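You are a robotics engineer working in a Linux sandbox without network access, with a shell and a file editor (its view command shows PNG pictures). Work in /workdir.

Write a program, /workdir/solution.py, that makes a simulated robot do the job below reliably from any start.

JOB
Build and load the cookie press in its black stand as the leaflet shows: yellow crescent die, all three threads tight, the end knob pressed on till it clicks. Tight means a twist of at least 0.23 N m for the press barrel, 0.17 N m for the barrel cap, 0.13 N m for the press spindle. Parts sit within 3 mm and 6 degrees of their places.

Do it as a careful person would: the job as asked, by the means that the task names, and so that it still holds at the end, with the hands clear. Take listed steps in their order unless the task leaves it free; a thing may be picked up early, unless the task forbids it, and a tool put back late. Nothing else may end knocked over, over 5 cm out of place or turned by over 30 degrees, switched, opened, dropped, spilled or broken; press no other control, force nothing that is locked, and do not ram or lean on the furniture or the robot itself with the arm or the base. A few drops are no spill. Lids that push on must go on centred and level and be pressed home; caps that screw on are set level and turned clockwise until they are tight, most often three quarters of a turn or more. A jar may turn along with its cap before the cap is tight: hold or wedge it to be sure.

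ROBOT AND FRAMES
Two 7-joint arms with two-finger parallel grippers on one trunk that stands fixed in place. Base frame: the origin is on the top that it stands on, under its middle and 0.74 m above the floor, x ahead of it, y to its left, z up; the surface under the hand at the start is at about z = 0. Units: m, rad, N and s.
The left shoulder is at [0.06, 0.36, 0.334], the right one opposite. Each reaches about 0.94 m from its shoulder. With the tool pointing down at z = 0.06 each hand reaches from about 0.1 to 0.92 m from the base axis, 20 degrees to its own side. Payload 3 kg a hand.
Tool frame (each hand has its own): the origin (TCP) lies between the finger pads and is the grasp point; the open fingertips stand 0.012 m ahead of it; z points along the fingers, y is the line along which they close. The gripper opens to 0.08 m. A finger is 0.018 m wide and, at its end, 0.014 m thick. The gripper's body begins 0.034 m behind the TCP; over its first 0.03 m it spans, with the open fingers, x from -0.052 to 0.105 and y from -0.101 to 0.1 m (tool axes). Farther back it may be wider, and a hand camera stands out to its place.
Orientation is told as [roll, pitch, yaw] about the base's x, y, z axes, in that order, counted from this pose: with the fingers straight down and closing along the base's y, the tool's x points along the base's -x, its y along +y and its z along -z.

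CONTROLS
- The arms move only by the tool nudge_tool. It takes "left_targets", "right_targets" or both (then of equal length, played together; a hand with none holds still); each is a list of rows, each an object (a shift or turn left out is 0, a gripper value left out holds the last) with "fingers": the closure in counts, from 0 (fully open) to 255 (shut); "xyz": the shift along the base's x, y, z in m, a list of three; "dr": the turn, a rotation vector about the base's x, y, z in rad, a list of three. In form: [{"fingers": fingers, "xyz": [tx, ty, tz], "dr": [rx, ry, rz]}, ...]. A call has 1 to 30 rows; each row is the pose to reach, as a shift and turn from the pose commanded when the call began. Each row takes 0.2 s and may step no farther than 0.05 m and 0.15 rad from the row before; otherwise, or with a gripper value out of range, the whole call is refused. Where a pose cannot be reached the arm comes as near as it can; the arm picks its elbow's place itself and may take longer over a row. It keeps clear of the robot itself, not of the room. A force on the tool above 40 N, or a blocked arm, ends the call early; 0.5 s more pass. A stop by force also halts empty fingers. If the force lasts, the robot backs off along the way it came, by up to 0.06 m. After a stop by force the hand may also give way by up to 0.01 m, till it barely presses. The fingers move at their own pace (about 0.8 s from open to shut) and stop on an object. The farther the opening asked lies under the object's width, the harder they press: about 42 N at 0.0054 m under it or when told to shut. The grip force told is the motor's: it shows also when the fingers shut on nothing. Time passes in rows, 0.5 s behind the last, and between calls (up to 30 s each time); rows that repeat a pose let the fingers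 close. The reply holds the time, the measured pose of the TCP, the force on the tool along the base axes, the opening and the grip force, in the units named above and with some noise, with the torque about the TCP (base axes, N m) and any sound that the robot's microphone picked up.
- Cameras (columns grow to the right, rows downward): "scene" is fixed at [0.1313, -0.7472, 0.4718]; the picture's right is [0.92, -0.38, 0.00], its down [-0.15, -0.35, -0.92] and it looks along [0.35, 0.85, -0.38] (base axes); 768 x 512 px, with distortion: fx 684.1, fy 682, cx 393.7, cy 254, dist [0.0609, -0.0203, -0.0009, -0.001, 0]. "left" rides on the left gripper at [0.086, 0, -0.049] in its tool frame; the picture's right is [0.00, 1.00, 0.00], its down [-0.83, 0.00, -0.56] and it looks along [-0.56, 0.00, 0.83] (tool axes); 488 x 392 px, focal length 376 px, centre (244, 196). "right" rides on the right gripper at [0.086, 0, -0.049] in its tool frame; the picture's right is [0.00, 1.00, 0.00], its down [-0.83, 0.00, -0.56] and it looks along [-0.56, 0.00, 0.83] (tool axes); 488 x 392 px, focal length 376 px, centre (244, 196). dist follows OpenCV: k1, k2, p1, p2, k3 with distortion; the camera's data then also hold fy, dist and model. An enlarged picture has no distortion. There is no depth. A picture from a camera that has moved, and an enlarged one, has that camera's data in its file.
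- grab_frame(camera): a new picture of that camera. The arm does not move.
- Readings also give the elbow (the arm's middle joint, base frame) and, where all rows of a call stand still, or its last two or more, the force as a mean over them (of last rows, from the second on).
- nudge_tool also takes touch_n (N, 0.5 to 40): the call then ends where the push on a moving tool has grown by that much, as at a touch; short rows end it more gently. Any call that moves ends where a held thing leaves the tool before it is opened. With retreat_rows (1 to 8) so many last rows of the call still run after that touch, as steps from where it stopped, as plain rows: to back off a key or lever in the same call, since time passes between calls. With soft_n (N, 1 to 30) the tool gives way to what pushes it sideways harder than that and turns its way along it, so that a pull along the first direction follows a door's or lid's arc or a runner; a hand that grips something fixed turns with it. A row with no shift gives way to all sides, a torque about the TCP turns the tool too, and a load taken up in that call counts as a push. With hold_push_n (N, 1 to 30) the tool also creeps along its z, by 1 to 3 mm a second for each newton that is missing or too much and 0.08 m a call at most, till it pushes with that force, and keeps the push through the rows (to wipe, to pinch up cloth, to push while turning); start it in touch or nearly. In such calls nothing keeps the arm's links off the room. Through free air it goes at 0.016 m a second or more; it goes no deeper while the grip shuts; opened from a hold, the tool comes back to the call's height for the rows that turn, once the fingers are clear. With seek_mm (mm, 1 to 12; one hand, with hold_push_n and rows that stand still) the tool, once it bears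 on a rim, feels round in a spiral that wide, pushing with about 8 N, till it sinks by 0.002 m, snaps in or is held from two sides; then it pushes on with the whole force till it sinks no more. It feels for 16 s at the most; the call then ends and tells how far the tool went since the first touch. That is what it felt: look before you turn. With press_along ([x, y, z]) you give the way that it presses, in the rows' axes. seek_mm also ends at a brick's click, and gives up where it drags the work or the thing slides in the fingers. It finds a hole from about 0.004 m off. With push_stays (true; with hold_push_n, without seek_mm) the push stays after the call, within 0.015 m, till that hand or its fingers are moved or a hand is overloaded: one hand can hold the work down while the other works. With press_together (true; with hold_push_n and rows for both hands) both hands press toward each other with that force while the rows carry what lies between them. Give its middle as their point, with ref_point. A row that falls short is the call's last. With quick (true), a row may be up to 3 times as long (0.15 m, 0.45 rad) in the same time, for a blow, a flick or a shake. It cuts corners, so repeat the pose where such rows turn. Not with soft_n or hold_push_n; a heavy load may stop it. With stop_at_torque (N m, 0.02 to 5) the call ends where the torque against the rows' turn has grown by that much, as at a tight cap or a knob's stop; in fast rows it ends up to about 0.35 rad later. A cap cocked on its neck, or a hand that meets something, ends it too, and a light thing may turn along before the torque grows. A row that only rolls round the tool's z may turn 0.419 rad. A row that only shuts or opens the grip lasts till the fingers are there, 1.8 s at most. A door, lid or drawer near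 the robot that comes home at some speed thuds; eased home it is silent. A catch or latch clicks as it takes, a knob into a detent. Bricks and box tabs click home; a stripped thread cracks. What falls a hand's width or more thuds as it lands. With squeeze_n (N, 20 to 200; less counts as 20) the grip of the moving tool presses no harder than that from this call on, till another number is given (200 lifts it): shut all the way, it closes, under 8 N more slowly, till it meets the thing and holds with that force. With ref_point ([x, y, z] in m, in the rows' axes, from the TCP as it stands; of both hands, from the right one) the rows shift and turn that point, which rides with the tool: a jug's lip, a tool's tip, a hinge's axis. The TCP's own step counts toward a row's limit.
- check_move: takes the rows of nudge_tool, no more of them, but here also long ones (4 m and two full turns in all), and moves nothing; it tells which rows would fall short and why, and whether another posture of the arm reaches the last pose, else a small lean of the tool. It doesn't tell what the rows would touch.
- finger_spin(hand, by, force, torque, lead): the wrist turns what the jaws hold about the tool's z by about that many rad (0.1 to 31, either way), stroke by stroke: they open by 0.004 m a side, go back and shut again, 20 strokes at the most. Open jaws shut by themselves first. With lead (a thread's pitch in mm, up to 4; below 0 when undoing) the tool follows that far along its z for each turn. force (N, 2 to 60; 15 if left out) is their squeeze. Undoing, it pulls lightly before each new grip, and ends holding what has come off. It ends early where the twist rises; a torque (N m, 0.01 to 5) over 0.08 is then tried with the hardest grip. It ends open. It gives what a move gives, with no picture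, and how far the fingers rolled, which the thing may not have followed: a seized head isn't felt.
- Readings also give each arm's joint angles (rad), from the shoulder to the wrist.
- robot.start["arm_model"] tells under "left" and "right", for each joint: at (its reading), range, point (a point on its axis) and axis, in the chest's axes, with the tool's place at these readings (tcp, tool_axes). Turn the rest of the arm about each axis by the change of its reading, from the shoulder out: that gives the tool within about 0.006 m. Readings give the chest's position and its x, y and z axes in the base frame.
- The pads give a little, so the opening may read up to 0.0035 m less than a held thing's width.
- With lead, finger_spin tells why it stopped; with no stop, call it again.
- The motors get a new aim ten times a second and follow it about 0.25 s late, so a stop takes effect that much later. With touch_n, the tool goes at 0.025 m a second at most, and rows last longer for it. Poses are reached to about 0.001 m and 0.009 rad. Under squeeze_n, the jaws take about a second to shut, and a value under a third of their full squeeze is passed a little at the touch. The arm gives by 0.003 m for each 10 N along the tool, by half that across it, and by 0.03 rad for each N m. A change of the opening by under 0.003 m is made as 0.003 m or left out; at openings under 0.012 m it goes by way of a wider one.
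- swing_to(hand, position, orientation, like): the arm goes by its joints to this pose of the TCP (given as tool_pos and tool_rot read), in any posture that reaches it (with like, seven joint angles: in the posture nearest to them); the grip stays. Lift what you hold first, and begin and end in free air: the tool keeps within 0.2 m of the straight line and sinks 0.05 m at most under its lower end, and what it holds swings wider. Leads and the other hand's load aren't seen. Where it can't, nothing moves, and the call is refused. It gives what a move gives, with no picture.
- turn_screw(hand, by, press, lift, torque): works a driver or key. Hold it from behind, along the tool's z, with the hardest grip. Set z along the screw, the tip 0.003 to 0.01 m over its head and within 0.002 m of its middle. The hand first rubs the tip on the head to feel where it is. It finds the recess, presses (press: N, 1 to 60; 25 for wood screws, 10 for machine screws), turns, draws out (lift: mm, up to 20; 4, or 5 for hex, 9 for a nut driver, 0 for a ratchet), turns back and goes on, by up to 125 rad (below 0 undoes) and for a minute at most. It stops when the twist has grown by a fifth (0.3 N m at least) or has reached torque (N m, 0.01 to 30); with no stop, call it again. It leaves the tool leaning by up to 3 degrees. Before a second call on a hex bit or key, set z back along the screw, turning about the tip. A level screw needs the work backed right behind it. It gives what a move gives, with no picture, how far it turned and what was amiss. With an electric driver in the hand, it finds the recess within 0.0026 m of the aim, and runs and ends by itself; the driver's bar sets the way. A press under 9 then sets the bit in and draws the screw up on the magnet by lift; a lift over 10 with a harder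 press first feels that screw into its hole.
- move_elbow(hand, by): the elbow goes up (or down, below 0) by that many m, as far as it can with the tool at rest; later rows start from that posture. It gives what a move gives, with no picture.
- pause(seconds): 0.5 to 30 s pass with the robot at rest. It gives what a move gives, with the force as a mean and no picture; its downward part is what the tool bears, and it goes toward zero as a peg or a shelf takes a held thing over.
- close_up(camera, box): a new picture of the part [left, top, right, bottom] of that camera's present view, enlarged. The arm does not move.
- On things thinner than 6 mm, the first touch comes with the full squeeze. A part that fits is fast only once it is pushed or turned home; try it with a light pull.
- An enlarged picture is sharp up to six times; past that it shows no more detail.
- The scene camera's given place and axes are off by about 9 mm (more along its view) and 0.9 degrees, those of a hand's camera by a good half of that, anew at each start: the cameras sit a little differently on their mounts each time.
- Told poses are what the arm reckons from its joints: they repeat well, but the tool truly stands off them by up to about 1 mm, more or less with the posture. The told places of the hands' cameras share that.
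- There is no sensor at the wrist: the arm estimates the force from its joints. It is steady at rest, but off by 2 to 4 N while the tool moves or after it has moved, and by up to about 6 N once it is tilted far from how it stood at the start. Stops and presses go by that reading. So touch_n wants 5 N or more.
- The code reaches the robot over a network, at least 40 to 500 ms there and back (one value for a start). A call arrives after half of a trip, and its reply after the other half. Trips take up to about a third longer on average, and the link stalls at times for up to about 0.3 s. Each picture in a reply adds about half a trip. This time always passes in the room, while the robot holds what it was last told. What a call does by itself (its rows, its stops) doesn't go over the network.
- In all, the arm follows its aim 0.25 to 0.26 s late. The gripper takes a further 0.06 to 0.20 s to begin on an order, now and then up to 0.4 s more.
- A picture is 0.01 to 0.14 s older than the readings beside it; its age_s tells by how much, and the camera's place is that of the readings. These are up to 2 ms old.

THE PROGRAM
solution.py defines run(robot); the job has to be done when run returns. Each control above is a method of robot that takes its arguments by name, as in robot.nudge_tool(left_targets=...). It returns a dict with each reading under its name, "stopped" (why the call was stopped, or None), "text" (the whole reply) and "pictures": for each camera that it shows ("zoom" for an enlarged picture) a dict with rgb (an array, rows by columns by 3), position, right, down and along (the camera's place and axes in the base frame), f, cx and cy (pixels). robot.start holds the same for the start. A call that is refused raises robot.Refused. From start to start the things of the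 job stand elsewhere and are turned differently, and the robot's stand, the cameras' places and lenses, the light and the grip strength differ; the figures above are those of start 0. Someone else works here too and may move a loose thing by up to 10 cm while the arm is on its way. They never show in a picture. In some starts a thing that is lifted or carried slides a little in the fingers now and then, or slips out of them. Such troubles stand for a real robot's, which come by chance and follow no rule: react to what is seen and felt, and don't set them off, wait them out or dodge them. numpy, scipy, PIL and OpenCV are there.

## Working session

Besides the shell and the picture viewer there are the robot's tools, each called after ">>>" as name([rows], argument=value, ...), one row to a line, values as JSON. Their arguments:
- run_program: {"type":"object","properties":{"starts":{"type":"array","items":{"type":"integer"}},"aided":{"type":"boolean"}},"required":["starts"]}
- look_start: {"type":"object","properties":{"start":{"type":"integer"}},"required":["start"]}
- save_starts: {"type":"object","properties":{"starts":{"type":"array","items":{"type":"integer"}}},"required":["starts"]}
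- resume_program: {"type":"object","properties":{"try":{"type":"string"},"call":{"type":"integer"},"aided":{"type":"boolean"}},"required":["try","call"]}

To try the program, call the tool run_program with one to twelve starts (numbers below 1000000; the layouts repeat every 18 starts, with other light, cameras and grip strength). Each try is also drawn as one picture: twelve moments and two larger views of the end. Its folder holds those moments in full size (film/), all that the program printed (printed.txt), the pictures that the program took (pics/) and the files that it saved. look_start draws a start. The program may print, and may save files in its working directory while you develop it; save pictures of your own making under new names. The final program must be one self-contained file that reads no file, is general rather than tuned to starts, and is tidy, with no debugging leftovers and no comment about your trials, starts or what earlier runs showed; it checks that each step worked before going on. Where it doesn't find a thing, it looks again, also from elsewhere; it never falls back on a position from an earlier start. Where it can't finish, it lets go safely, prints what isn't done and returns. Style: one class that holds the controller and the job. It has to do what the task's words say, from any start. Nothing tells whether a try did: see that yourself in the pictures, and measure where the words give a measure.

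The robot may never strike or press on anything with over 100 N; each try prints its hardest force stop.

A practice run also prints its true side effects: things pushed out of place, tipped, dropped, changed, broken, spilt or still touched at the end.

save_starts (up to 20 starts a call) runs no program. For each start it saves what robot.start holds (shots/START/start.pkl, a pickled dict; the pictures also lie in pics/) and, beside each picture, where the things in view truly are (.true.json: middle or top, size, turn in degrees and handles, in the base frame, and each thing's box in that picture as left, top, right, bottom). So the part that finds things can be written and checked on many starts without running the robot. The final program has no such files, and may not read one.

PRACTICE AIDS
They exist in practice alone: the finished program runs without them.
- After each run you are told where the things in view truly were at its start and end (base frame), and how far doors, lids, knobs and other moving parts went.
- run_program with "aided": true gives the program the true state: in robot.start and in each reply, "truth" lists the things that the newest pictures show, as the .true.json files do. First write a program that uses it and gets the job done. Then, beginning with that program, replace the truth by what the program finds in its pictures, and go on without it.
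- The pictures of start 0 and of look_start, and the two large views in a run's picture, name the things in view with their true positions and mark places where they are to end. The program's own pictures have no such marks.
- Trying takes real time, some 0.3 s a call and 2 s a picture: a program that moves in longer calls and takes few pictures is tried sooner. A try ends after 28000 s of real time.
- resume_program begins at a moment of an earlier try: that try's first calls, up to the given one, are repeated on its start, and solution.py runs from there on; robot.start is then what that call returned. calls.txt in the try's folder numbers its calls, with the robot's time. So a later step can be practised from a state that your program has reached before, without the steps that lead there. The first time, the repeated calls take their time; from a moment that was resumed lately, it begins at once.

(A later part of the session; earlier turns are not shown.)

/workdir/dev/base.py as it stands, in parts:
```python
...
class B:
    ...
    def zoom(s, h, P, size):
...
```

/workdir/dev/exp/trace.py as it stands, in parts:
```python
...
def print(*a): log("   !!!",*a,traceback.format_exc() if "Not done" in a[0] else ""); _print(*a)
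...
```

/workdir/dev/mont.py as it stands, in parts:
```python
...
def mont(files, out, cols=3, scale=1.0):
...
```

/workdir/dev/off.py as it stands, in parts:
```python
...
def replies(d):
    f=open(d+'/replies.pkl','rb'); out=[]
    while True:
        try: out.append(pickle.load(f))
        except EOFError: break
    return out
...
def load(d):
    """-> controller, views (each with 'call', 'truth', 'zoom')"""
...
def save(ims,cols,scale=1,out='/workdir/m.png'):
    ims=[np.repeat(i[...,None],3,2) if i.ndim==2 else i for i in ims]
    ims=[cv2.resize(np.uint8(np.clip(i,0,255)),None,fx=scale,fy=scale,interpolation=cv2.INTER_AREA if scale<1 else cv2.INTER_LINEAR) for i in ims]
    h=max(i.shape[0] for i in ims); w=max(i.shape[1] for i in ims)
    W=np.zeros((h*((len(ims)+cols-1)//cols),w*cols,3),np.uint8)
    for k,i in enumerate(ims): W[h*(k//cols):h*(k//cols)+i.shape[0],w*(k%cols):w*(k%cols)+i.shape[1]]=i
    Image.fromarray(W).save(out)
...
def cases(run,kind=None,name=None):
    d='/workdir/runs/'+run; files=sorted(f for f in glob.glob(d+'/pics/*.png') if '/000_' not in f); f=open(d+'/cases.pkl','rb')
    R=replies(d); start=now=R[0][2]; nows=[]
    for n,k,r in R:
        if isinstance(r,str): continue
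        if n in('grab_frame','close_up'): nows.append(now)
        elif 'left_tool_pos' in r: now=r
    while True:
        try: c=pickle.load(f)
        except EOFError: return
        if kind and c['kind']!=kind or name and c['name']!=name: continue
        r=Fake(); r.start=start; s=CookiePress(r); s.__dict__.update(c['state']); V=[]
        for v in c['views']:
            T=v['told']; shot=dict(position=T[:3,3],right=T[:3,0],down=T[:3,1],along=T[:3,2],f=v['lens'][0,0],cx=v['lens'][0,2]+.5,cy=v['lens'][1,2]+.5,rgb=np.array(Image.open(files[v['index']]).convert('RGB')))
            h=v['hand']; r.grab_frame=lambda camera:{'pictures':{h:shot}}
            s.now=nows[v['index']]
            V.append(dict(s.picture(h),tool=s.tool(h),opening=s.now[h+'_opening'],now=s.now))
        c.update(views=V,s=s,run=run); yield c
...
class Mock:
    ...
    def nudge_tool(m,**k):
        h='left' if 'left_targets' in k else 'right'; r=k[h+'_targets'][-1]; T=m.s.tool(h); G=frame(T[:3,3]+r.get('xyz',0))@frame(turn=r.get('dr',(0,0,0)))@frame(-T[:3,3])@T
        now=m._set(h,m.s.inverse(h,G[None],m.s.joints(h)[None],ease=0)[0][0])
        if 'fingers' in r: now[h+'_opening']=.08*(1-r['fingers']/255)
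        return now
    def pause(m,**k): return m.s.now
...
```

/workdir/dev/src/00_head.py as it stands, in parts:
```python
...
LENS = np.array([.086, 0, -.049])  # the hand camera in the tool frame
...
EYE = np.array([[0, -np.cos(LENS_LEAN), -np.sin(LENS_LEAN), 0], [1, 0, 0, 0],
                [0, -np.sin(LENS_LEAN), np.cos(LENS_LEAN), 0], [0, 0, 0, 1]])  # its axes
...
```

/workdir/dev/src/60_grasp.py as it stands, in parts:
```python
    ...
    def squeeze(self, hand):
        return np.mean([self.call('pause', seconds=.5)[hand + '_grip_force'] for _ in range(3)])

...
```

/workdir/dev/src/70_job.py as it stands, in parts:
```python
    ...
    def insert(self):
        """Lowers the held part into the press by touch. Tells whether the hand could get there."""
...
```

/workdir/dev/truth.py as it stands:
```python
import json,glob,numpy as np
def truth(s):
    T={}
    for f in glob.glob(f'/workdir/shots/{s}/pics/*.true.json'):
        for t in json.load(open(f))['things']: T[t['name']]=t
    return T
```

```bash
cd /workdir; ls runs/044_start187; head -3 runs/044_start187/calls.txt | cut -c1-200; grep -n "finger_spin" runs/044_start187/calls.txt | cut -c1-100
```

```text
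calls.txt
film
film.png
pics
printed.txt
solution.py
1 1.1 s nudge_tool
2 2.2 s nudge_tool
3 3.5 s swing_to
170:170 411.9 s finger_spin
171:171 436.9 s finger_spin
444:444 1026.9 s finger_spin
445:445 1051.8 s finger_spin
486:486 1195.8 s finger_spin
487:487 1250.5 s finger_spin
```

View /workdir/runs/044_start187/film.png

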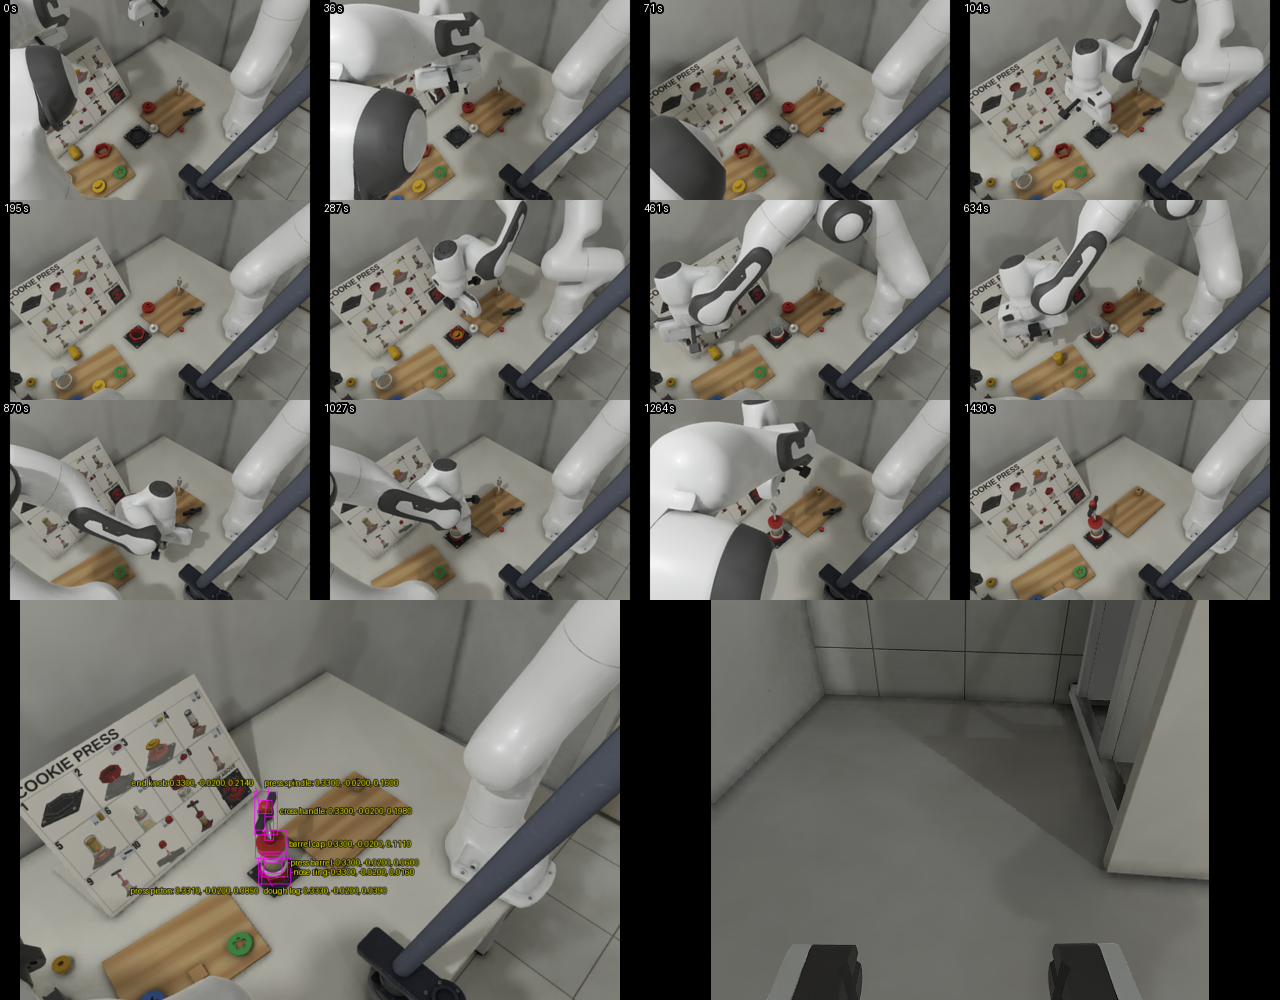

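```bash
cd /workdir && python - <<'E'
L=[l.split() for l in open('runs/044_start187/calls.txt')]
ab={'nudge_tool':'N','swing_to':'s','close_up':'Z','grab_frame':'g','pause':'p','finger_spin':'F'}
out=[];t=0
for l in L:
    i=int(l[0])
    if 172<=i<=400: out.append((f'{i}' if l[3]=='close_up' or i%20==0 else '')+ab[l[3]]+('(%.1f)'%(float(l[1])-t) if l[3]=='nudge_tool' else '')+(' '+' '.join(l[4:])[:40] if len(l)>4 else ''))
    t=float(l[1])
print(' '.join(out))
E
cat dev/mont.py | head -12
```

```text
N(1.4) N(2.2) s 175Z s 177Z s 179Z 180s 181Z s 183Z N(12.6) s N(1.0) 187Z N(1.6) 189Z N(1.7) N(1.5) N(1.2) p p p N(1.5) N(1.4) N(1.2) p 200p p p p p N(2.2) p p p s s p p p 214Z N(2.5) N(2.2) N(1.5) N(2.2) N(2.2) 220s 221Z s 223Z s 225Z s g s g s g s g s g s g s s 240s g s g s g s g s g s g s s s 255Z s 257Z s 259Z 260s N(1.0) 262Z s 264Z s 266Z s 268Z s s g s g s g s g s g 280s g s s s g s g s g s g s g s g s s s s 300s 301Z s 303Z s 305Z s N(1.0) 308Z N(1.7) N(0.7) 311Z N(1.6) N(1.4) N(1.2) p p p p p 320p N(2.2) p p p s N(1.5) p p p 330Z N(1.0) N(4.4) p p p N(1.4) N(2.1) s 339Z 340s 341Z s 343Z s 345Z s s s s 350Z N(11.0) s N(0.9) N(0.8) N(0.8) 356Z N(1.6) N(0.8) 359Z 360N(1.9) N(1.3) p N(2.2) p s s p 368Z N(2.5) N(2.4) N(1.4) N(2.2) N(2.2) s 375Z s 377Z s 379Z 380s s N(1.0) N(0.8) 384Z N(1.7) N(0.7) N(0.8) 388Z N(1.8) N(1.6) p N(2.1) p s s N(1.3) p 398Z N(0.9) 400N(3.8)
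import sys
from PIL import Image, ImageDraw
def mont(files, out, cols=3, scale=1.0):
    ims=[Image.open(f).convert('RGB') for f in files]
    ims=[i.resize((int(i.width*scale),int(i.height*scale)),Image.LANCZOS) if scale!=1 else i for i in ims]
    w=max(i.width for i in ims); h=max(i.height for i in ims)
    W=Image.new('RGB',(w*cols,h*((len(ims)+cols-1)//cols)))
    for k,i in enumerate(ims):
        ImageDraw.Draw(i).text((2,2),files[k].split('/')[-1][:-4],fill=(0,255,255))
        W.paste(i,(w*(k%cols),h*(k//cols)))
    W.save(out)
if __name__=='__main__':
```

```bash
cd /workdir && python - <<'E'
import sys; sys.path.insert(0,'dev')
from mont import mont
import glob
fs=[glob.glob('runs/044_start187/pics/%03d_*.png'%i)[0] for i in (179,187,189,214,221,255,262,301,308,311,330,339)]
mont(fs,'m.png',4,.7)
E
```

```text
Traceback (most recent call last):
  File "<stdin>", line 4, in <module>
IndexError: list index out of range
```

View /workdir/m.png

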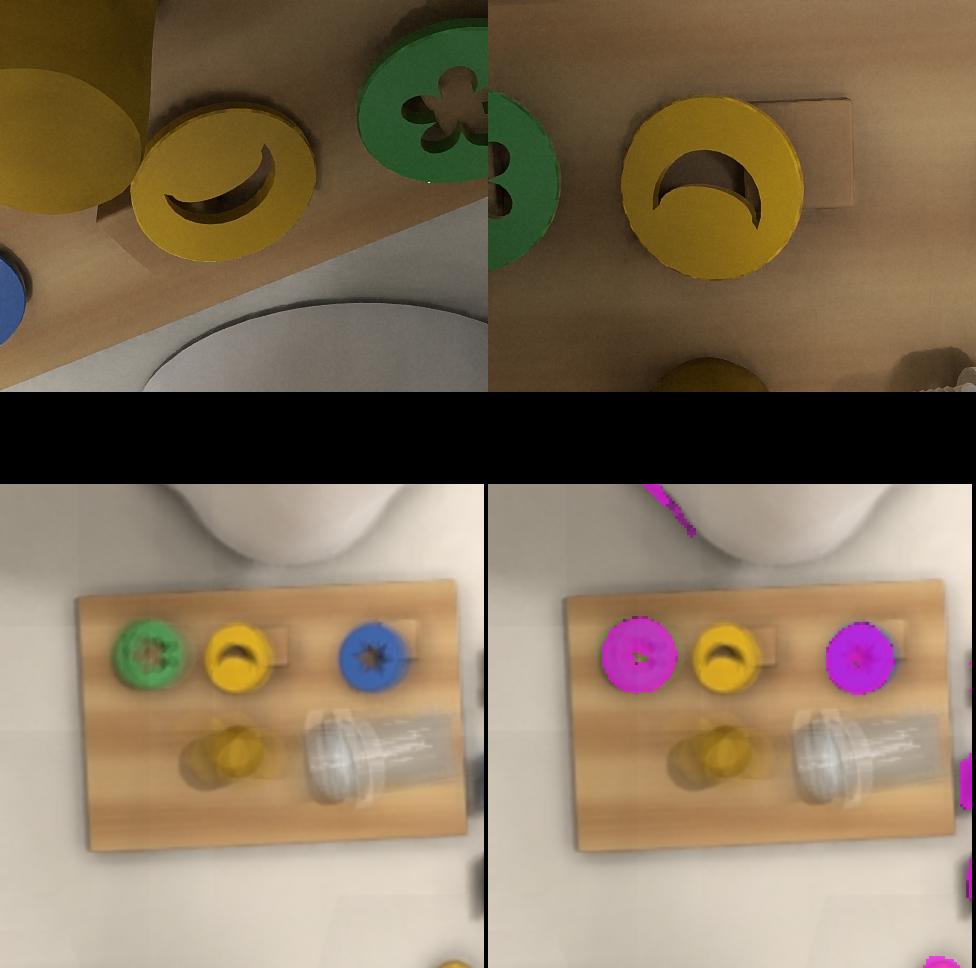

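```bash
cd /workdir && ls runs/044_start187/pics/*zoom.png | sed 's/.*\///; s/_zoom.png//' | awk '$1>170 && $1<360' | tr '\n' ' '; python - <<'E'
import sys; sys.path.insert(0,'dev')
from mont import mont
import glob
Z=[int(l.split()[0]) for l in open('runs/044_start187/calls.txt') if 'close_up' in l]
F=sorted(glob.glob('runs/044_start187/pics/*zoom.png')); print(len(Z),len(F))
mont([F[Z.index(i)] for i in (179,187,189,214,221,255,262,301,308,311,330,339)],'m.png',4,.7)
E
```

```text
171 173 175 178 185 187 199 210 212 215 217 219 224 226 252 259 261 264 296 298 300 303 305 308 310 345 347 349 352 355 108 108
```

View /workdir/m.png

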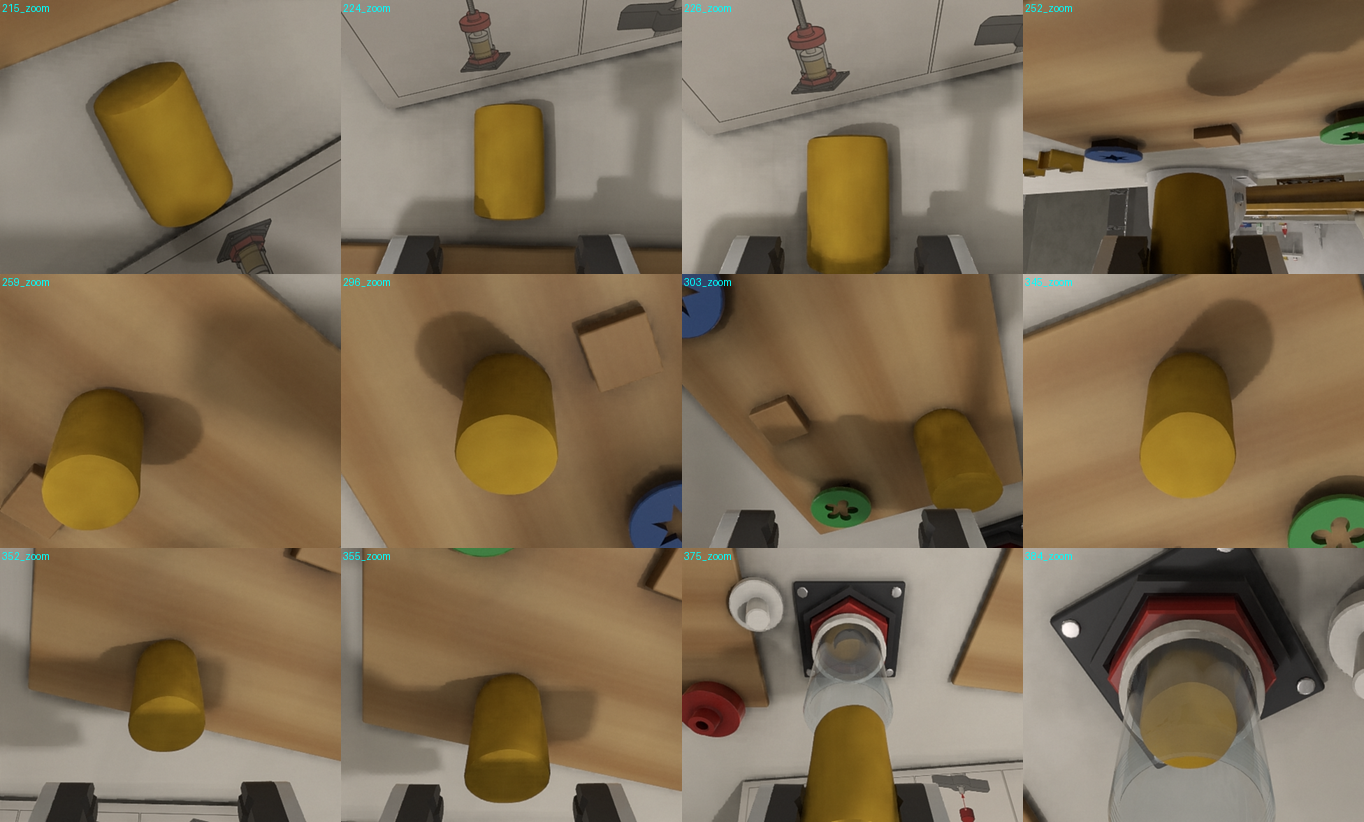

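```bash
cd /workdir && cat runs/044_start187/pics/252_zoom.json; echo; python - <<'E'
import sys; sys.path.insert(0,'dev')
from off import *
ims=[]
for n in (252,375):
    f='runs/044_start187/pics/%d_zoom'%n; j=json.load(open(f+'.json')); im=np.array(Image.open(f+'.png').convert('RGB'))
    k=3; im=cv2.resize(np.uint8(255*(im/255)**.5),None,fx=k,fy=k,interpolation=cv2.INTER_CUBIC)
    for op,col in((.032,(0,255,0)),(.028,(255,0,0))):
        P=np.array([(.009,s*(op/2+y),z) for s in(-1,1) for y in(0,.014) for z in(.012,.006)]); c=(P-LENS)@EYE[:3,:3]
        for u in c[:,:2]/c[:,2:]*j['f']+(j['cx'],j['cy']): cv2.circle(im,(int(u[0]*k),int(u[1]*k)),3,col,-1)
    ims.append(im[-330:,300:1170])
save(ims,1)
rows=[]
for d in sorted(glob.glob('runs/0[2-4]*/replies.pkl')):
    R=replies(os.path.dirname(d)); last=None
    for i,(n,k,r) in enumerate(R):
        if n=='nudge_tool' and not isinstance(r,str):
            h='left' if 'left_targets' in k else 'right'; f=k[h+'_targets'][0].get('fingers')
            if f and 143<=f<=165: rows.append((d.split('/')[1],i,f,.08*(1-f/255),r[h+'_opening'],r[h+'_grip_force']))
print(len(rows)); 
for r in sorted(rows,key=lambda r:-r[5])[:10]: print(r)
import collections
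for f in sorted({r[2] for r in rows}):
    a=np.array([r[4:] for r in rows if r[2]==f]); print(f,'%.4f'%(.08*(1-f/255)),len(a),'opening',np.percentile(a[:,0],[0,10,50,90,100]),'force',np.percentile(a[:,1],[0,10,50,90,100]))
E
```

```text
{"position": [0.4289, 0.1443, 0.0667], "right": [-0.5013, -0.8653, -0.0037], "down": [-0.2421, 0.1362, 0.9607], "along": [-0.8308, 0.4824, -0.2777], "f": 375.6, "cx": 244.0, "cy": 196.0, "age_s": 0.029}
441
('036_start114', 259, 154, 0.03168627450980392, 0.0307, 3.1)
('042_start153', 385, 154, 0.03168627450980392, 0.0306, 3.1)
('029_start23', 250, 154, 0.03168627450980392, 0.0307, 2.7)
('031_start41', 271, 154, 0.03168627450980392, 0.031, 2.6)
('034_start47', 337, 155, 0.03137254901960785, 0.0316, 2.6)
('028_start28', 307, 154, 0.03168627450980392, 0.0313, 2.5)
('030_start29', 459, 154, 0.03168627450980392, 0.0313, 2.5)
('028_start31', 515, 154, 0.03168627450980392, 0.0323, 2.4)
('037_start119', 286, 154, 0.03168627450980392, 0.0317, 2.4)
('028_start31', 355, 153, 0.032, 0.0318, 2.3)
145 0.0345 2 opening [0.0342 0.0342 0.0342 0.0342 0.0342] force [0.1  0.11 0.15 0.19 0.2 ]
146 0.0342 87 opening [0.0333 0.0338 0.034  0.0346 0.0359] force [0.  0.  0.1 0.6 0.8]
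147 0.0339 126 opening [0.033  0.0336 0.0339 0.0342 0.0349] force [0.  0.  0.  0.1 0.2]
151 0.0326 5 opening [0.032  0.032  0.0322 0.0322 0.0322] force [1.   1.04 1.1  1.84 2.  ]
152 0.0323 12 opening [0.0315 0.0319 0.0319 0.0321 0.0322] force [0.8  1.01 1.75 2.1  2.2 ]
153 0.0320 20 opening [0.0314 0.0315 0.0317 0.032  0.0321] force [1.3 1.4 1.7 2.  2.3]
154 0.0317 46 opening [0.0306 0.0312 0.0315 0.0317 0.0323] force [1.3 1.4 1.8 2.5 3.1]
155 0.0314 2 opening [0.0309 0.031  0.0312 0.0315 0.0316] force [1.6 1.7 2.1 2.5 2.6]
159 0.0301 2 opening [0.03   0.03   0.0301 0.0301 0.0301] force [0. 0. 0. 0. 0.]
164 0.0285 139 opening [0.0279 0.0281 0.0285 0.029  0.0293] force [0.  0.  0.  0.1 0.3]
```

View /workdir/m.png

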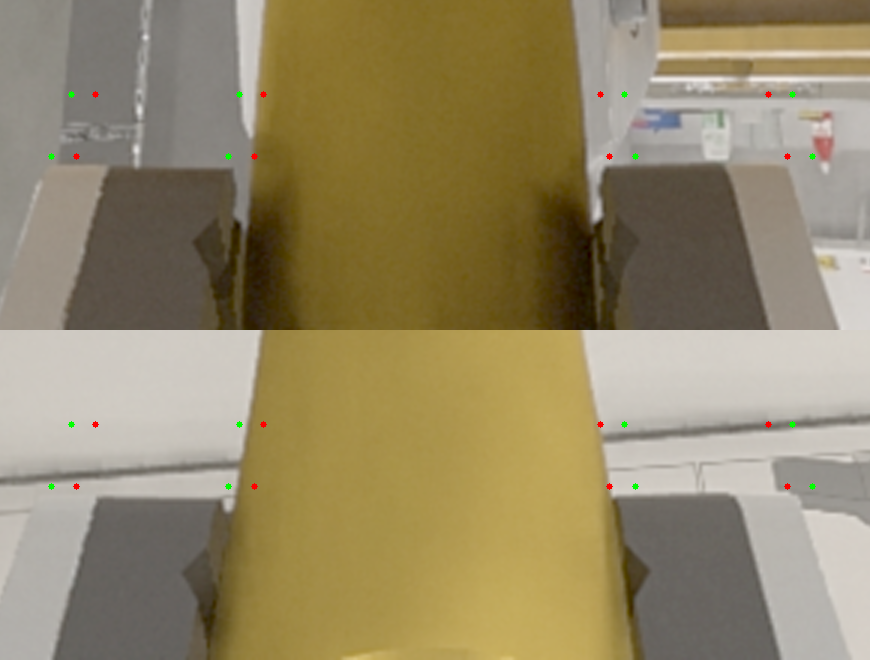

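```bash
cd /workdir && cat > solution.py <<'E'
def run(robot):
    for _ in range(3):
        r=robot.pause(seconds=.5); print([(r[h+'_opening'],r[h+'_grip_force']) for h in('left','right')])
    raise SystemExit('probe only')
E
```

```text
(no output)
```

>>> resume_program(try="044_start187", call=203, aided=true)

```text
start 187: the program crashed; ended at 507 s after 3 calls; force stops 0; side effects: press dough broken; press dough is still touched; picture: runs/045_start187/film.png
truly, at the start (base frame, m): nose ring middle [0.373, 0.123, 0.018], turned -27.0 degrees; crescent die middle [0.268, 0.217, 0.018], turned -98.0 degrees; dough log middle [0.443, 0.201, 0.017], turned 82.0 degrees; press piston middle [0.303, -0.085, 0.024], turned 95.0 degrees; cross handle middle [0.244, -0.268, 0.015], turned 64.0 degrees; press barrel middle [0.365, 0.289, 0.056], turned -98.0 degrees; barrel cap middle [0.401, -0.15, 0.023], turned 58.0 degrees; press spindle middle [0.36, -0.31, 0.063], turned -90.0 degrees; end knob middle [0.219, -0.167, 0.009], turned -179.0 degrees; cookie press leaflet middle [0.598, 0.065, 0.133], turned -84.0 degrees; spindle board middle [0.32, -0.225, 0.019], turned -90.0 degrees
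truly, at the end (base frame, m): nose ring middle [0.33, -0.02, 0.016], turned 30.0 degrees; crescent die middle [0.331, -0.02, 0.011], turned -84.0 degrees; dough log middle [0.444, 0.2, 0.017], turned 83.0 degrees; press piston middle [0.303, -0.085, 0.024], turned 95.0 degrees; cross handle middle [0.244, -0.268, 0.015], turned 64.0 degrees; press barrel middle [0.33, -0.02, 0.06], turned -87.0 degrees; barrel cap middle [0.401, -0.15, 0.023], turned 58.0 degrees; press spindle middle [0.36, -0.31, 0.063], turned -90.0 degrees; end knob middle [0.219, -0.167, 0.009], turned -179.0 degrees; die board middle [0.313, 0.211, 0.008], turned -98.0 degrees; thumb nut middle [0.46, 0.37, 0.008], turned -90.0 degrees; star die middle [0.281, 0.301, 0.018], turned -98.0 degrees; flower die middle [0.256, 0.133, 0.018], turned -98.0 degrees; upper bearing block middle [0.393, 0.405, 0.019], turned -90.0 degrees; cookie press leaflet middle [0.598, 0.065, 0.133], turned -84.0 degrees; spindle board middle [0.32, -0.225, 0.019], turned -90.0 degrees
[(0.08, 0.1), (0.0304, 1.4)]
[(0.08, 0.0), (0.0304, 1.5)]
[(0.08, 0.1), (0.0304, 1.3)]
probe only
```

```bash
cd /workdir && cp solution.py dev/exp/peek.py && cp dev/old/solution_044.py solution.py
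```

```text
(no output)
```

```bash
cd /workdir && cat > dev/exp/pinch_head.py <<'E'
def run(robot):
    def go(o,n=3,**k):
        c=int(round(255*(1-o/.08))); r=robot.nudge_tool(right_targets=[{'fingers':c}]*n,**k)
        P=[robot.pause(seconds=.5) for _ in range(3)]
        print('ask %.4f'%o,c,r['clock'],r['right_opening'],r['right_grip_force'],[(p['right_opening'],p['right_grip_force']) for p in P],P[-1]['right_wrist_force'],[t['centre'] for t in r.get('truth',[]) if t['name']=='dough log'],r.get('heard',''))
        return r['right_opening']
    print(robot.start['right_tool_pos'],robot.start['right_tool_rot'],robot.start['right_opening'],robot.start['right_wrist_force'])
E
(cat dev/exp/pinch_head.py; echo "    o=go(.0343); go(o-.0022); raise SystemExit('probe only')") > solution.py
```

```text
(no output)
```

>>> resume_program(try="044_start187", call=190, aided=true)

```text
start 187: the program crashed; ended at 498 s after 8 calls; force stops 0; side effects: press dough is still touched; picture: runs/046_start187/film.png
truly, at the start (base frame, m): nose ring middle [0.373, 0.123, 0.018], turned -27.0 degrees; crescent die middle [0.268, 0.217, 0.018], turned -98.0 degrees; dough log middle [0.443, 0.201, 0.017], turned 82.0 degrees; press piston middle [0.303, -0.085, 0.024], turned 95.0 degrees; cross handle middle [0.244, -0.268, 0.015], turned 64.0 degrees; press barrel middle [0.365, 0.289, 0.056], turned -98.0 degrees; barrel cap middle [0.401, -0.15, 0.023], turned 58.0 degrees; press spindle middle [0.36, -0.31, 0.063], turned -90.0 degrees; end knob middle [0.219, -0.167, 0.009], turned -179.0 degrees; cookie press leaflet middle [0.598, 0.065, 0.133], turned -84.0 degrees; spindle board middle [0.32, -0.225, 0.019], turned -90.0 degrees
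truly, at the end (base frame, m): nose ring middle [0.33, -0.02, 0.016], turned 30.0 degrees; crescent die middle [0.331, -0.02, 0.011], turned -84.0 degrees; dough log middle [0.444, 0.201, 0.017], turned 83.0 degrees; press piston middle [0.303, -0.085, 0.024], turned 95.0 degrees; cross handle middle [0.244, -0.268, 0.015], turned 64.0 degrees; press barrel middle [0.33, -0.02, 0.06], turned -87.0 degrees; barrel cap middle [0.401, -0.15, 0.023], turned 58.0 degrees; press spindle middle [0.36, -0.31, 0.063], turned -90.0 degrees; end knob middle [0.219, -0.167, 0.009], turned -179.0 degrees; die board middle [0.313, 0.211, 0.008], turned -98.0 degrees; thumb nut middle [0.46, 0.37, 0.008], turned -90.0 degrees; star die middle [0.281, 0.301, 0.018], turned -98.0 degrees; flower die middle [0.256, 0.133, 0.018], turned -98.0 degrees; upper bearing block middle [0.393, 0.405, 0.019], turned -90.0 degrees; cookie press leaflet middle [0.598, 0.065, 0.133], turned -84.0 degrees; spindle board middle [0.32, -0.225, 0.019], turned -90.0 degrees
[0.4366, 0.2017, 0.0233] [0.002, 0.696, 3.03] 0.0486 [-0.9, 1.7, 4.6]
ask 0.0343 146 490.4 0.0339 0.4 [(0.0339, 0.1), (0.0339, 0.6), (0.0339, 0.3)] [-0.9, 1.5, 4.5] [[0.443, 0.201, 0.017]] 
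ask 0.0317 154 494.7 0.0275 12.6 [(0.0314, 0.3), (0.032, 0.0), (0.0275, 14.1)] [-1.1, 1.8, 4.3] [[0.444, 0.201, 0.017]] 
probe only
```

```bash
cd /workdir && cp dev/old/solution_044.py solution.py
```

```text
(no output)
```

```bash
cd /workdir && cat > dev/exp/pinch_series.py <<'E'
def series(robot,settings,count,stop=True):
    def go(o,n=3,**k):
        c=int(round(255*(1-o/.08))); r=robot.nudge_tool(right_targets=[{'fingers':c}]*n,**k); return r['right_opening'],r['right_grip_force']
    def wait():
        r=robot.pause(seconds=.5); return r['right_opening'],r['right_grip_force']
    for first,second in settings:
        out=[]
        for _ in range(count):
            a=go(first); b=[go(second if second>0 else a[0]+second),wait()]; go(.04,1)
            out.append('%.1f/%.1f>%.1f/%.1f,%.1f'%(a[0]*1e3,a[1],b[0][0]*1e3,b[0][1],b[1][1]))
            if max(x[1] for x in b)>5 or abs(b[0][0]-b[1][0])>.0004:
                out.append('TRIGGER %s'%b)
                if stop: print(first,second,*out); raise SystemExit('probe only')
        print(first,second,*out)
    raise SystemExit('probe only')
E
(cat dev/exp/pinch_series.py; echo "def run(robot): series(robot,[(.0365,.0328),(.036,.0322),(.048,.0322),(.036,.0314),(.048,.0314),(.036,.0308),(.036,.0322),(.0343,-.0022)],8)") > solution.py
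```

```text
(no output)
```

>>> resume_program(try="044_start187", call=190)

```text
start 187: the program crashed; ended at 499 s after 8 calls; force stops 0; side effects: none; picture: runs/047_start187/film.png
truly, at the start (base frame, m): nose ring middle [0.373, 0.123, 0.018], turned -27.0 degrees; crescent die middle [0.268, 0.217, 0.018], turned -98.0 degrees; dough log middle [0.443, 0.201, 0.017], turned 82.0 degrees; press piston middle [0.303, -0.085, 0.024], turned 95.0 degrees; cross handle middle [0.244, -0.268, 0.015], turned 64.0 degrees; press barrel middle [0.365, 0.289, 0.056], turned -98.0 degrees; barrel cap middle [0.401, -0.15, 0.023], turned 58.0 degrees; press spindle middle [0.36, -0.31, 0.063], turned -90.0 degrees; end knob middle [0.219, -0.167, 0.009], turned -179.0 degrees; cookie press leaflet middle [0.598, 0.065, 0.133], turned -84.0 degrees; spindle board middle [0.32, -0.225, 0.019], turned -90.0 degrees
truly, at the end (base frame, m): nose ring middle [0.33, -0.02, 0.016], turned 30.0 degrees; crescent die middle [0.331, -0.02, 0.011], turned -84.0 degrees; dough log middle [0.444, 0.201, 0.017], turned 83.0 degrees; press piston middle [0.303, -0.085, 0.024], turned 95.0 degrees; cross handle middle [0.244, -0.268, 0.015], turned 64.0 degrees; press barrel middle [0.33, -0.02, 0.06], turned -87.0 degrees; barrel cap middle [0.401, -0.15, 0.023], turned 58.0 degrees; press spindle middle [0.36, -0.31, 0.063], turned -90.0 degrees; end knob middle [0.219, -0.167, 0.009], turned -179.0 degrees; die board middle [0.313, 0.211, 0.008], turned -98.0 degrees; thumb nut middle [0.46, 0.37, 0.008], turned -90.0 degrees; star die middle [0.281, 0.301, 0.018], turned -98.0 degrees; flower die middle [0.256, 0.133, 0.018], turned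 -98.0 degrees; upper bearing block middle [0.393, 0.405, 0.019], turned -90.0 degrees; cookie press leaflet middle [0.598, 0.065, 0.133], turned -84.0 degrees; plain roller middle [0.356, 0.929, 0.036], turned -90.0 degrees
0.0365 0.0328 36.8/0.0>33.0/0.5,1.1 35.8/0.1>32.6/0.1,0.5 TRIGGER [(0.0326, 0.1), (0.033, 0.5)]
probe only
```

```bash
cd /workdir && cp dev/old/solution_044.py solution.py
```

```text
(no output)
```

```bash
cd /workdir && sed -i 's/>.0004:/>.001:/' dev/exp/pinch_series.py && (cat dev/exp/pinch_series.py; echo "def run(robot): series(robot,[(.0365,.0328),(.036,.0322),(.048,.0322),(.036,.0314),(.048,.0314),(.036,.0308),(.036,.0322),(.0343,-.0022)],8)") > solution.py
```

```text
(no output)
```

>>> resume_program(try="044_start187", call=190)

```text
start 187: the program crashed; ended at 612 s after 104 calls; force stops 0; side effects: none; picture: runs/048_start187/film.png
truly, at the start (base frame, m): nose ring middle [0.373, 0.123, 0.018], turned -27.0 degrees; crescent die middle [0.268, 0.217, 0.018], turned -98.0 degrees; dough log middle [0.443, 0.201, 0.017], turned 82.0 degrees; press piston middle [0.303, -0.085, 0.024], turned 95.0 degrees; cross handle middle [0.244, -0.268, 0.015], turned 64.0 degrees; press barrel middle [0.365, 0.289, 0.056], turned -98.0 degrees; barrel cap middle [0.401, -0.15, 0.023], turned 58.0 degrees; press spindle middle [0.36, -0.31, 0.063], turned -90.0 degrees; end knob middle [0.219, -0.167, 0.009], turned -179.0 degrees; cookie press leaflet middle [0.598, 0.065, 0.133], turned -84.0 degrees; spindle board middle [0.32, -0.225, 0.019], turned -90.0 degrees
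truly, at the end (base frame, m): nose ring middle [0.33, -0.02, 0.016], turned 30.0 degrees; crescent die middle [0.331, -0.02, 0.011], turned -84.0 degrees; dough log middle [0.444, 0.2, 0.017], turned 83.0 degrees; press piston middle [0.303, -0.085, 0.024], turned 95.0 degrees; cross handle middle [0.244, -0.268, 0.015], turned 64.0 degrees; press barrel middle [0.33, -0.02, 0.06], turned -87.0 degrees; barrel cap middle [0.401, -0.15, 0.023], turned 58.0 degrees; press spindle middle [0.36, -0.31, 0.063], turned -90.0 degrees; end knob middle [0.219, -0.167, 0.009], turned -179.0 degrees; die board middle [0.313, 0.211, 0.008], turned -98.0 degrees; thumb nut middle [0.46, 0.37, 0.008], turned -90.0 degrees; star die middle [0.281, 0.301, 0.018], turned -98.0 degrees; flower die middle [0.256, 0.133, 0.018], turned -98.0 degrees; upper bearing block middle [0.393, 0.405, 0.019], turned -90.0 degrees; cookie press leaflet middle [0.598, 0.065, 0.133], turned -84.0 degrees; plain roller middle [0.356, 0.929, 0.036], turned -90.0 degrees
0.0365 0.0328 36.8/0.0>33.0/0.5,1.1 35.8/0.1>32.6/0.1,0.5 35.8/0.0>31.4/2.2,2.0 36.2/0.1>31.4/2.0,1.6 36.5/0.1>31.4/2.0,1.4 36.2/0.1>31.4/1.7,1.9 36.5/0.0>31.4/2.4,1.8 36.2/0.0>31.4/2.1,1.9
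0.036 0.0322 36.2/0.0>32.6/0.2,0.5 35.5/0.2>32.0/0.1,0.5 36.2/0.1>32.3/0.0,0.4 36.5/0.1>30.7/1.6,1.9 35.8/0.0>31.0/2.4,1.9 35.8/0.1>30.7/1.3,1.4 35.8/0.1>31.0/2.5,1.5 35.8/0.0>31.0/2.0,1.6
0.048 0.0322 47.7/0.0>30.7/1.5,1.6 47.7/0.1>30.7/2.1,1.6 47.7/0.1>30.7/1.9,1.7 47.7/0.1>30.7/1.9,2.0 47.7/0.0>30.7/1.6,1.6 47.7/0.1>30.7/1.6,1.8 47.7/0.1>30.7/1.6,2.0 47.7/0.0>30.7/1.7,1.6
0.036 0.0314 35.8/0.2>30.7/2.2,2.2 35.5/0.0>26.6/11.5,7.4 TRIGGER [(0.0266, 11.5), (0.032, 7.4)]
probe only
```

```bash
cd /workdir && cp dev/old/solution_044.py solution.py
```

```text
(no output)
```

```bash
cd /workdir && python - <<'E'
import sys; sys.path.insert(0,'dev')
from off import *
import collections
new=collections.defaultdict(list)
for d in sorted(glob.glob('runs/0*/replies.pkl')):
    try: R=replies(os.path.dirname(d))
    except Exception: continue
    now=None; run=d.split('/')[1]
    for i,(n,k,r) in enumerate(R):
        if isinstance(r,str) or 'left_opening' not in r: continue
        if n=='nudge_tool' and now:
            h='left' if 'left_targets' in k else 'right'; f=k[h+'_targets'][-1].get('fingers')
            if f and 149<=f<=162 and now[h+'_opening']>.08*(1-f/255):
                nxt=[x[2] for x in R[i+1:i+7] if not isinstance(x[2],str) and x[0]=='pause']
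                F=np.mean([x[h+'_grip_force'] for x in [r]+nxt])
                if run<'025': print(run,i,'%.1f>%.1f: %.1f/%.1f'%(now[h+'_opening']*1e3,80*(1-f/255),r[h+'_opening']*1e3,F),end='; ')
                else:
                    j=i+1
                    while not(R[j][0]=='nudge_tool' and 'fingers' in R[j][1].get(h+'_targets',[{}])[0]) and j<len(R)-1: j+=1
                    late=np.mean([x[2][h+'_grip_force'] for x in R[i:j] if x[0]=='pause'][-3:])
                    new[f].append('%.1f>%.1f/%.1f/%.1f'%(now[h+'_opening']*1e3,r[h+'_opening']*1e3,F,late))
        now=r
print()
for f in sorted(new): print(f,'%.1f'%(80*(1-f/255)),*sorted(new[f]))
E
ls runs | head -40 | tr '\n' ' '; for r in runs/019* runs/020* runs/021*; do echo $r; head -c 900 $r/printed.txt; done
```

```text
018_start0 311 49.0>30.1: 26.9/1.6; 018_start0 336 48.6>30.1: 29.9/0.8; 018_start2 290 49.0>30.1: 30.7/2.1; 018_start3 283 48.4>30.1: 24.6/5.1; 018_start3 308 48.4>30.1: 29.6/1.0; 018_start7 227 48.6>30.1: 30.8/3.0; 018_start7 261 48.6>30.1: 30.8/3.1; 023_start10 267 33.9>31.7: 31.4/1.9; 023_start11 253 34.5>32.3: 32.1/1.5; 023_start11 291 34.2>32.0: 32.1/2.1; 024_start1 278 33.8>31.7: 31.5/1.4; 024_start10 240 33.9>31.7: 31.4/1.6; 024_start4 217 34.1>32.0: 31.5/1.8; 024_start5 297 34.3>32.0: 32.0/1.3; 
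151 32.6 34.7>32.0/1.0/0.9 34.7>32.0/1.3/1.5 34.7>32.2/1.1/1.2 34.7>32.2/2.0/1.7 34.8>32.2/1.6/1.5
152 32.3 34.4>31.9/1.5/1.3 34.4>31.9/1.6/1.6 34.4>31.9/1.9/1.8 34.4>32.0/2.0/1.7 34.5>31.9/1.3/1.3 34.5>31.9/1.4/1.4 34.6>31.5/1.5/1.4 34.6>32.0/1.3/1.2 34.6>32.0/1.6/0.1 34.6>32.0/1.9/1.8 34.6>32.2/1.7/1.8
153 32.0 34.1>31.5/1.7/1.9 34.1>31.6/1.7/1.4 34.1>31.7/1.8/1.7 34.1>31.7/1.8/1.7 34.1>31.8/1.7/1.5 34.2>31.4/1.5/1.8 34.2>31.5/1.9/1.7 34.2>31.6/1.3/1.1 34.2>31.7/1.8/1.8 34.3>31.6/1.5/1.6 34.3>31.6/1.6/1.6 34.3>31.7/1.7/1.3 34.3>31.7/1.7/1.5 34.3>31.8/1.5/1.2 34.3>31.9/1.4/1.2 34.3>31.9/1.6/1.6 34.3>32.0/1.4/1.6
154 31.7 33.8>30.6/2.7/2.6 33.8>30.7/2.8/2.8 33.8>31.2/2.0/2.0 33.8>31.3/1.9/1.7 33.8>31.3/2.2/2.0 33.8>31.3/2.2/2.1 33.8>31.3/2.5/2.6 33.8>31.4/1.9/1.6 33.8>31.5/1.6/1.5 33.8>31.5/1.6/1.5 33.8>31.5/1.8/2.0 33.8>31.5/2.0/1.5 33.9>31.2/1.7/1.5 33.9>31.4/1.9/1.6 33.9>31.4/1.9/2.0 33.9>31.4/2.0/2.1 33.9>31.4/2.0/2.1 33.9>31.5/2.0/2.2 33.9>31.6/1.5/1.5 33.9>31.6/1.7/1.2 33.9>31.7/1.7/1.9 33.9>31.7/2.1/1.7 33.9>31.8/1.9/2.1 33.9>31.8/2.1/2.0 33.9>32.3/2.3/1.8 34.0>30.7/2.5/2.7 34.0>31.0/2.6/2.5 34.0>31.2/1.8/1.9 34.0>31.3/1.7/1.9 34.0>31.4/1.8/1.9 34.0>31.5/1.7/1.4 34.0>31.5/1.7/1.5 34.0>31.6/1.5/1.3 34.0>31.6/1.6/1.4 34.0>31.6/1.6/1.6 34.0>31.6/1.6/2.1 34.0>31.6/1.7/1.3 34.0>31.6/2.0/2.0 34.0>31.6/4.3/1.0 34.0>31.7/1.8/1.8 34.0>31.7/1.8/1.9 34.0>31.7/2.0/2.1 34.0>31.9/1.6/1.7
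155 31.4 33.5>30.9/2.2/2.4 33.6>31.6/2.6/2.4
002_start2 003_start2 004_start2 005_start3 006_start3 007_start3 008_start3 009_start3 010_start3 011_start3 012_start3 013_start3 014_start3 015_start1 015_start10 015_start5 016_start0 016_start1 016_start10 016_start3 016_start5 016_start7 017_start0 017_start1 017_start10 017_start11 017_start15 017_start16 017_start5 017_start7 018_start0 018_start2 018_start3 018_start7 019_start3 020_start0 021_start3 022_start3 023_start1 023_start10 runs/019_start3
0.0430: t480.9 0.0433 0.1 |    0.0389: t483.0 0.0394 0.1 |    0.0351: t485.0 0.0355 0.1 | 0.0355 0.1
0.0420: t487.1 0.0421 0.0 |    0.0380: t489.1 0.0382 0.2 |    0.0339: t491.2 0.0343 0.1 | 0.0343 0.0
0.0411: t493.2 0.0413 0.1 |    0.0370: t495.3 0.0374 0.1 |    0.0329: t497.5 0.0312 1.9 | 0.0312 2.4
0.0405: t499.6 0.0402 0.0 |    0.0364: t502.0 0.0363 0.1 |    0.0326: t504.2 0.0328 1.3 STOP| 0.0324 1.0
0.0398: t506.2 0.0394 0.0 |    0.0361: t508.6 0.0367 0.1 |    0.0320: t510.9 0.0320 2.0 STOP| 0.0320 1.1
0.0395: t513.0 0.0398 0.1 |    0.0355: t515.0 0.0359 0.1 |    0.0314: t517.1 0.0316 1.8 | 0.0316 2.0
0.0389: t519.1 0.0382 0.1 |    0.0351: t521.5 0.0355 0.0 |    0.0311: t523.8 0.0304 2.9 STOP| 0.0304 3.5
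0.0386: t525.8 0.0382 0.1 |    0.0345: t528.2 0.0343 0.0 |    0.0304: t530.2 0.0308 2.3 | 0.0308 2.2
0.0380: t532.3 0.0378 0.1 |    0.0339: t534.4 0.0339 0.0 |    0.0301: t536.8 0.0runs/020_start0
0.0326 32.6/0.1 32.6/0.0 32.3/0.0 32.6/0.1 32.6/0.0 32.0/0.1 32.6/0.0 33.0/0.1 32.0/0.0 32.0/0.0 32.0/0.0 32.3/0.1 32.3/0.1 33.0/0.1 32.3/0.0 32.6/0.0 31.6/0.1 31.6/0.1 31.6/0.0 31.6/0.0 31.6/0.1 32.6/0.1 32.0/0.1(34.7 0.0) 32.6/0.0
0.032 32.3/0.1 32.3/0.0 32.3/0.1 32.3/0.0 31.6/0.0 32.0/0.2 32.0/0.2 32.0/0.1 32.0/0.1 32.6/0.1 32.6/0.2 32.0/0.1 32.0/0.1 32.3/0.1 32.3/0.0 32.0/0.0 32.0/0.0 31.6/0.1 32.0/0.1 32.3/0.1 32.3/0.0 31.6/0.1 32.0/0.0 32.0/0.0
0.0314 30.9/0.1 30.9/0.0 30.9/0.0 31.3/0.0 31.3/0.2 31.6/0.1 30.9/0.1 31.3/0.0 30.9/0.2 30.9/0.1 31.3/0.2 30.9/0.1 31.6/0.0 31.6/0.1 30.9/0.1 30.9/0.1 30.9/0.1 30.9/0.1 30.9/0.0 30.9/0.0 30.9/0.0 30.9/0.0 30.9/0.0 31.6/0.0
0.0308 30.6/0.0 30.9/0.1 30.9/0.1 30.6/0.8 30.6/0.0 30.3/1.0 30.6/0.0 30.6/0.1 30.6/0.0 30.6/0.0 30.9/0.1 30.9/0.1 30.6/0.1 30.9/0.0 30.9/0.1 30.9/0.0 30.9/0.1 30.6/0.1 30.9/0.0 30.9/0.1 30.6/0.4 30.6/0.6 30.6/0.1 30.6/0.0runs/021_start3
0.0326 31.2/1.9(31.6 3.6) 32.8/1.2 32.4/0.3 33.5/0.0 31.6/0.8 33.5/0.1 32.8/0.1 33.5/0.0 32.8/0.1 32.8/0.1 33.1/0.0 33.9/0.0 32.8/0.2 33.1/0.1 32.4/0.1(32.8 0.5) 33.1/0.1 33.9/0.1 32.4/0.3(32.8 0.4) 33.5/0.0 33.5/0.1 33.5/0.1 33.5/0.0 33.5/0.0 33.5/0.0
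0.032 33.5/0.0 33.5/0.0 32.0/0.1 31.2/1.1 32.0/0.0 32.0/0.9 32.0/0.7 31.2/0.9 31.6/1.0(32.0 1.2) 33.5/0.1 33.5/0.0 32.4/0.4 31.6/0.8 31.6/0.6 33.5/0.0 33.5/0.1 32.4/0.3 31.6/0.9 31.6/1.0(32.0 0.8) 32.4/1.0 31.6/0.4 32.0/0.6 33.1/0.1 31.6/1.0
0.0314 30.8/0.5(33.5 0.0) 31.2/0.4(31.6 1.4) 31.6/1.0 30.8/0.9 31.2/0.4 31.6/0.8 30.8/1.1 31.6/0.9 31.6/0.1(27.7 21.4) 30.8/0.9 31.6/0.6 32.0/0.0 30.8/0.5 31.2/0.5 31.2/0.7 31.6/0.1 32.8/0.0 31.2/0.9 31.6/0.8 31.6/0.2 32.8/0.0 30.8/0.4 30.8/0.9(33.9 0.1) 31.2/0.7
0.0308 30.4/0.5 30.8/0.8 30.8/0.8 28.9/2.4(29.6 4.0) 29.3/2.2 29.3/2.3 29.3/2.2(30.0 4.8) 29.3/1.7(29.6 3.4) 29.3/2.0(29.6 4.0) 29.3/2.0(30.0
```

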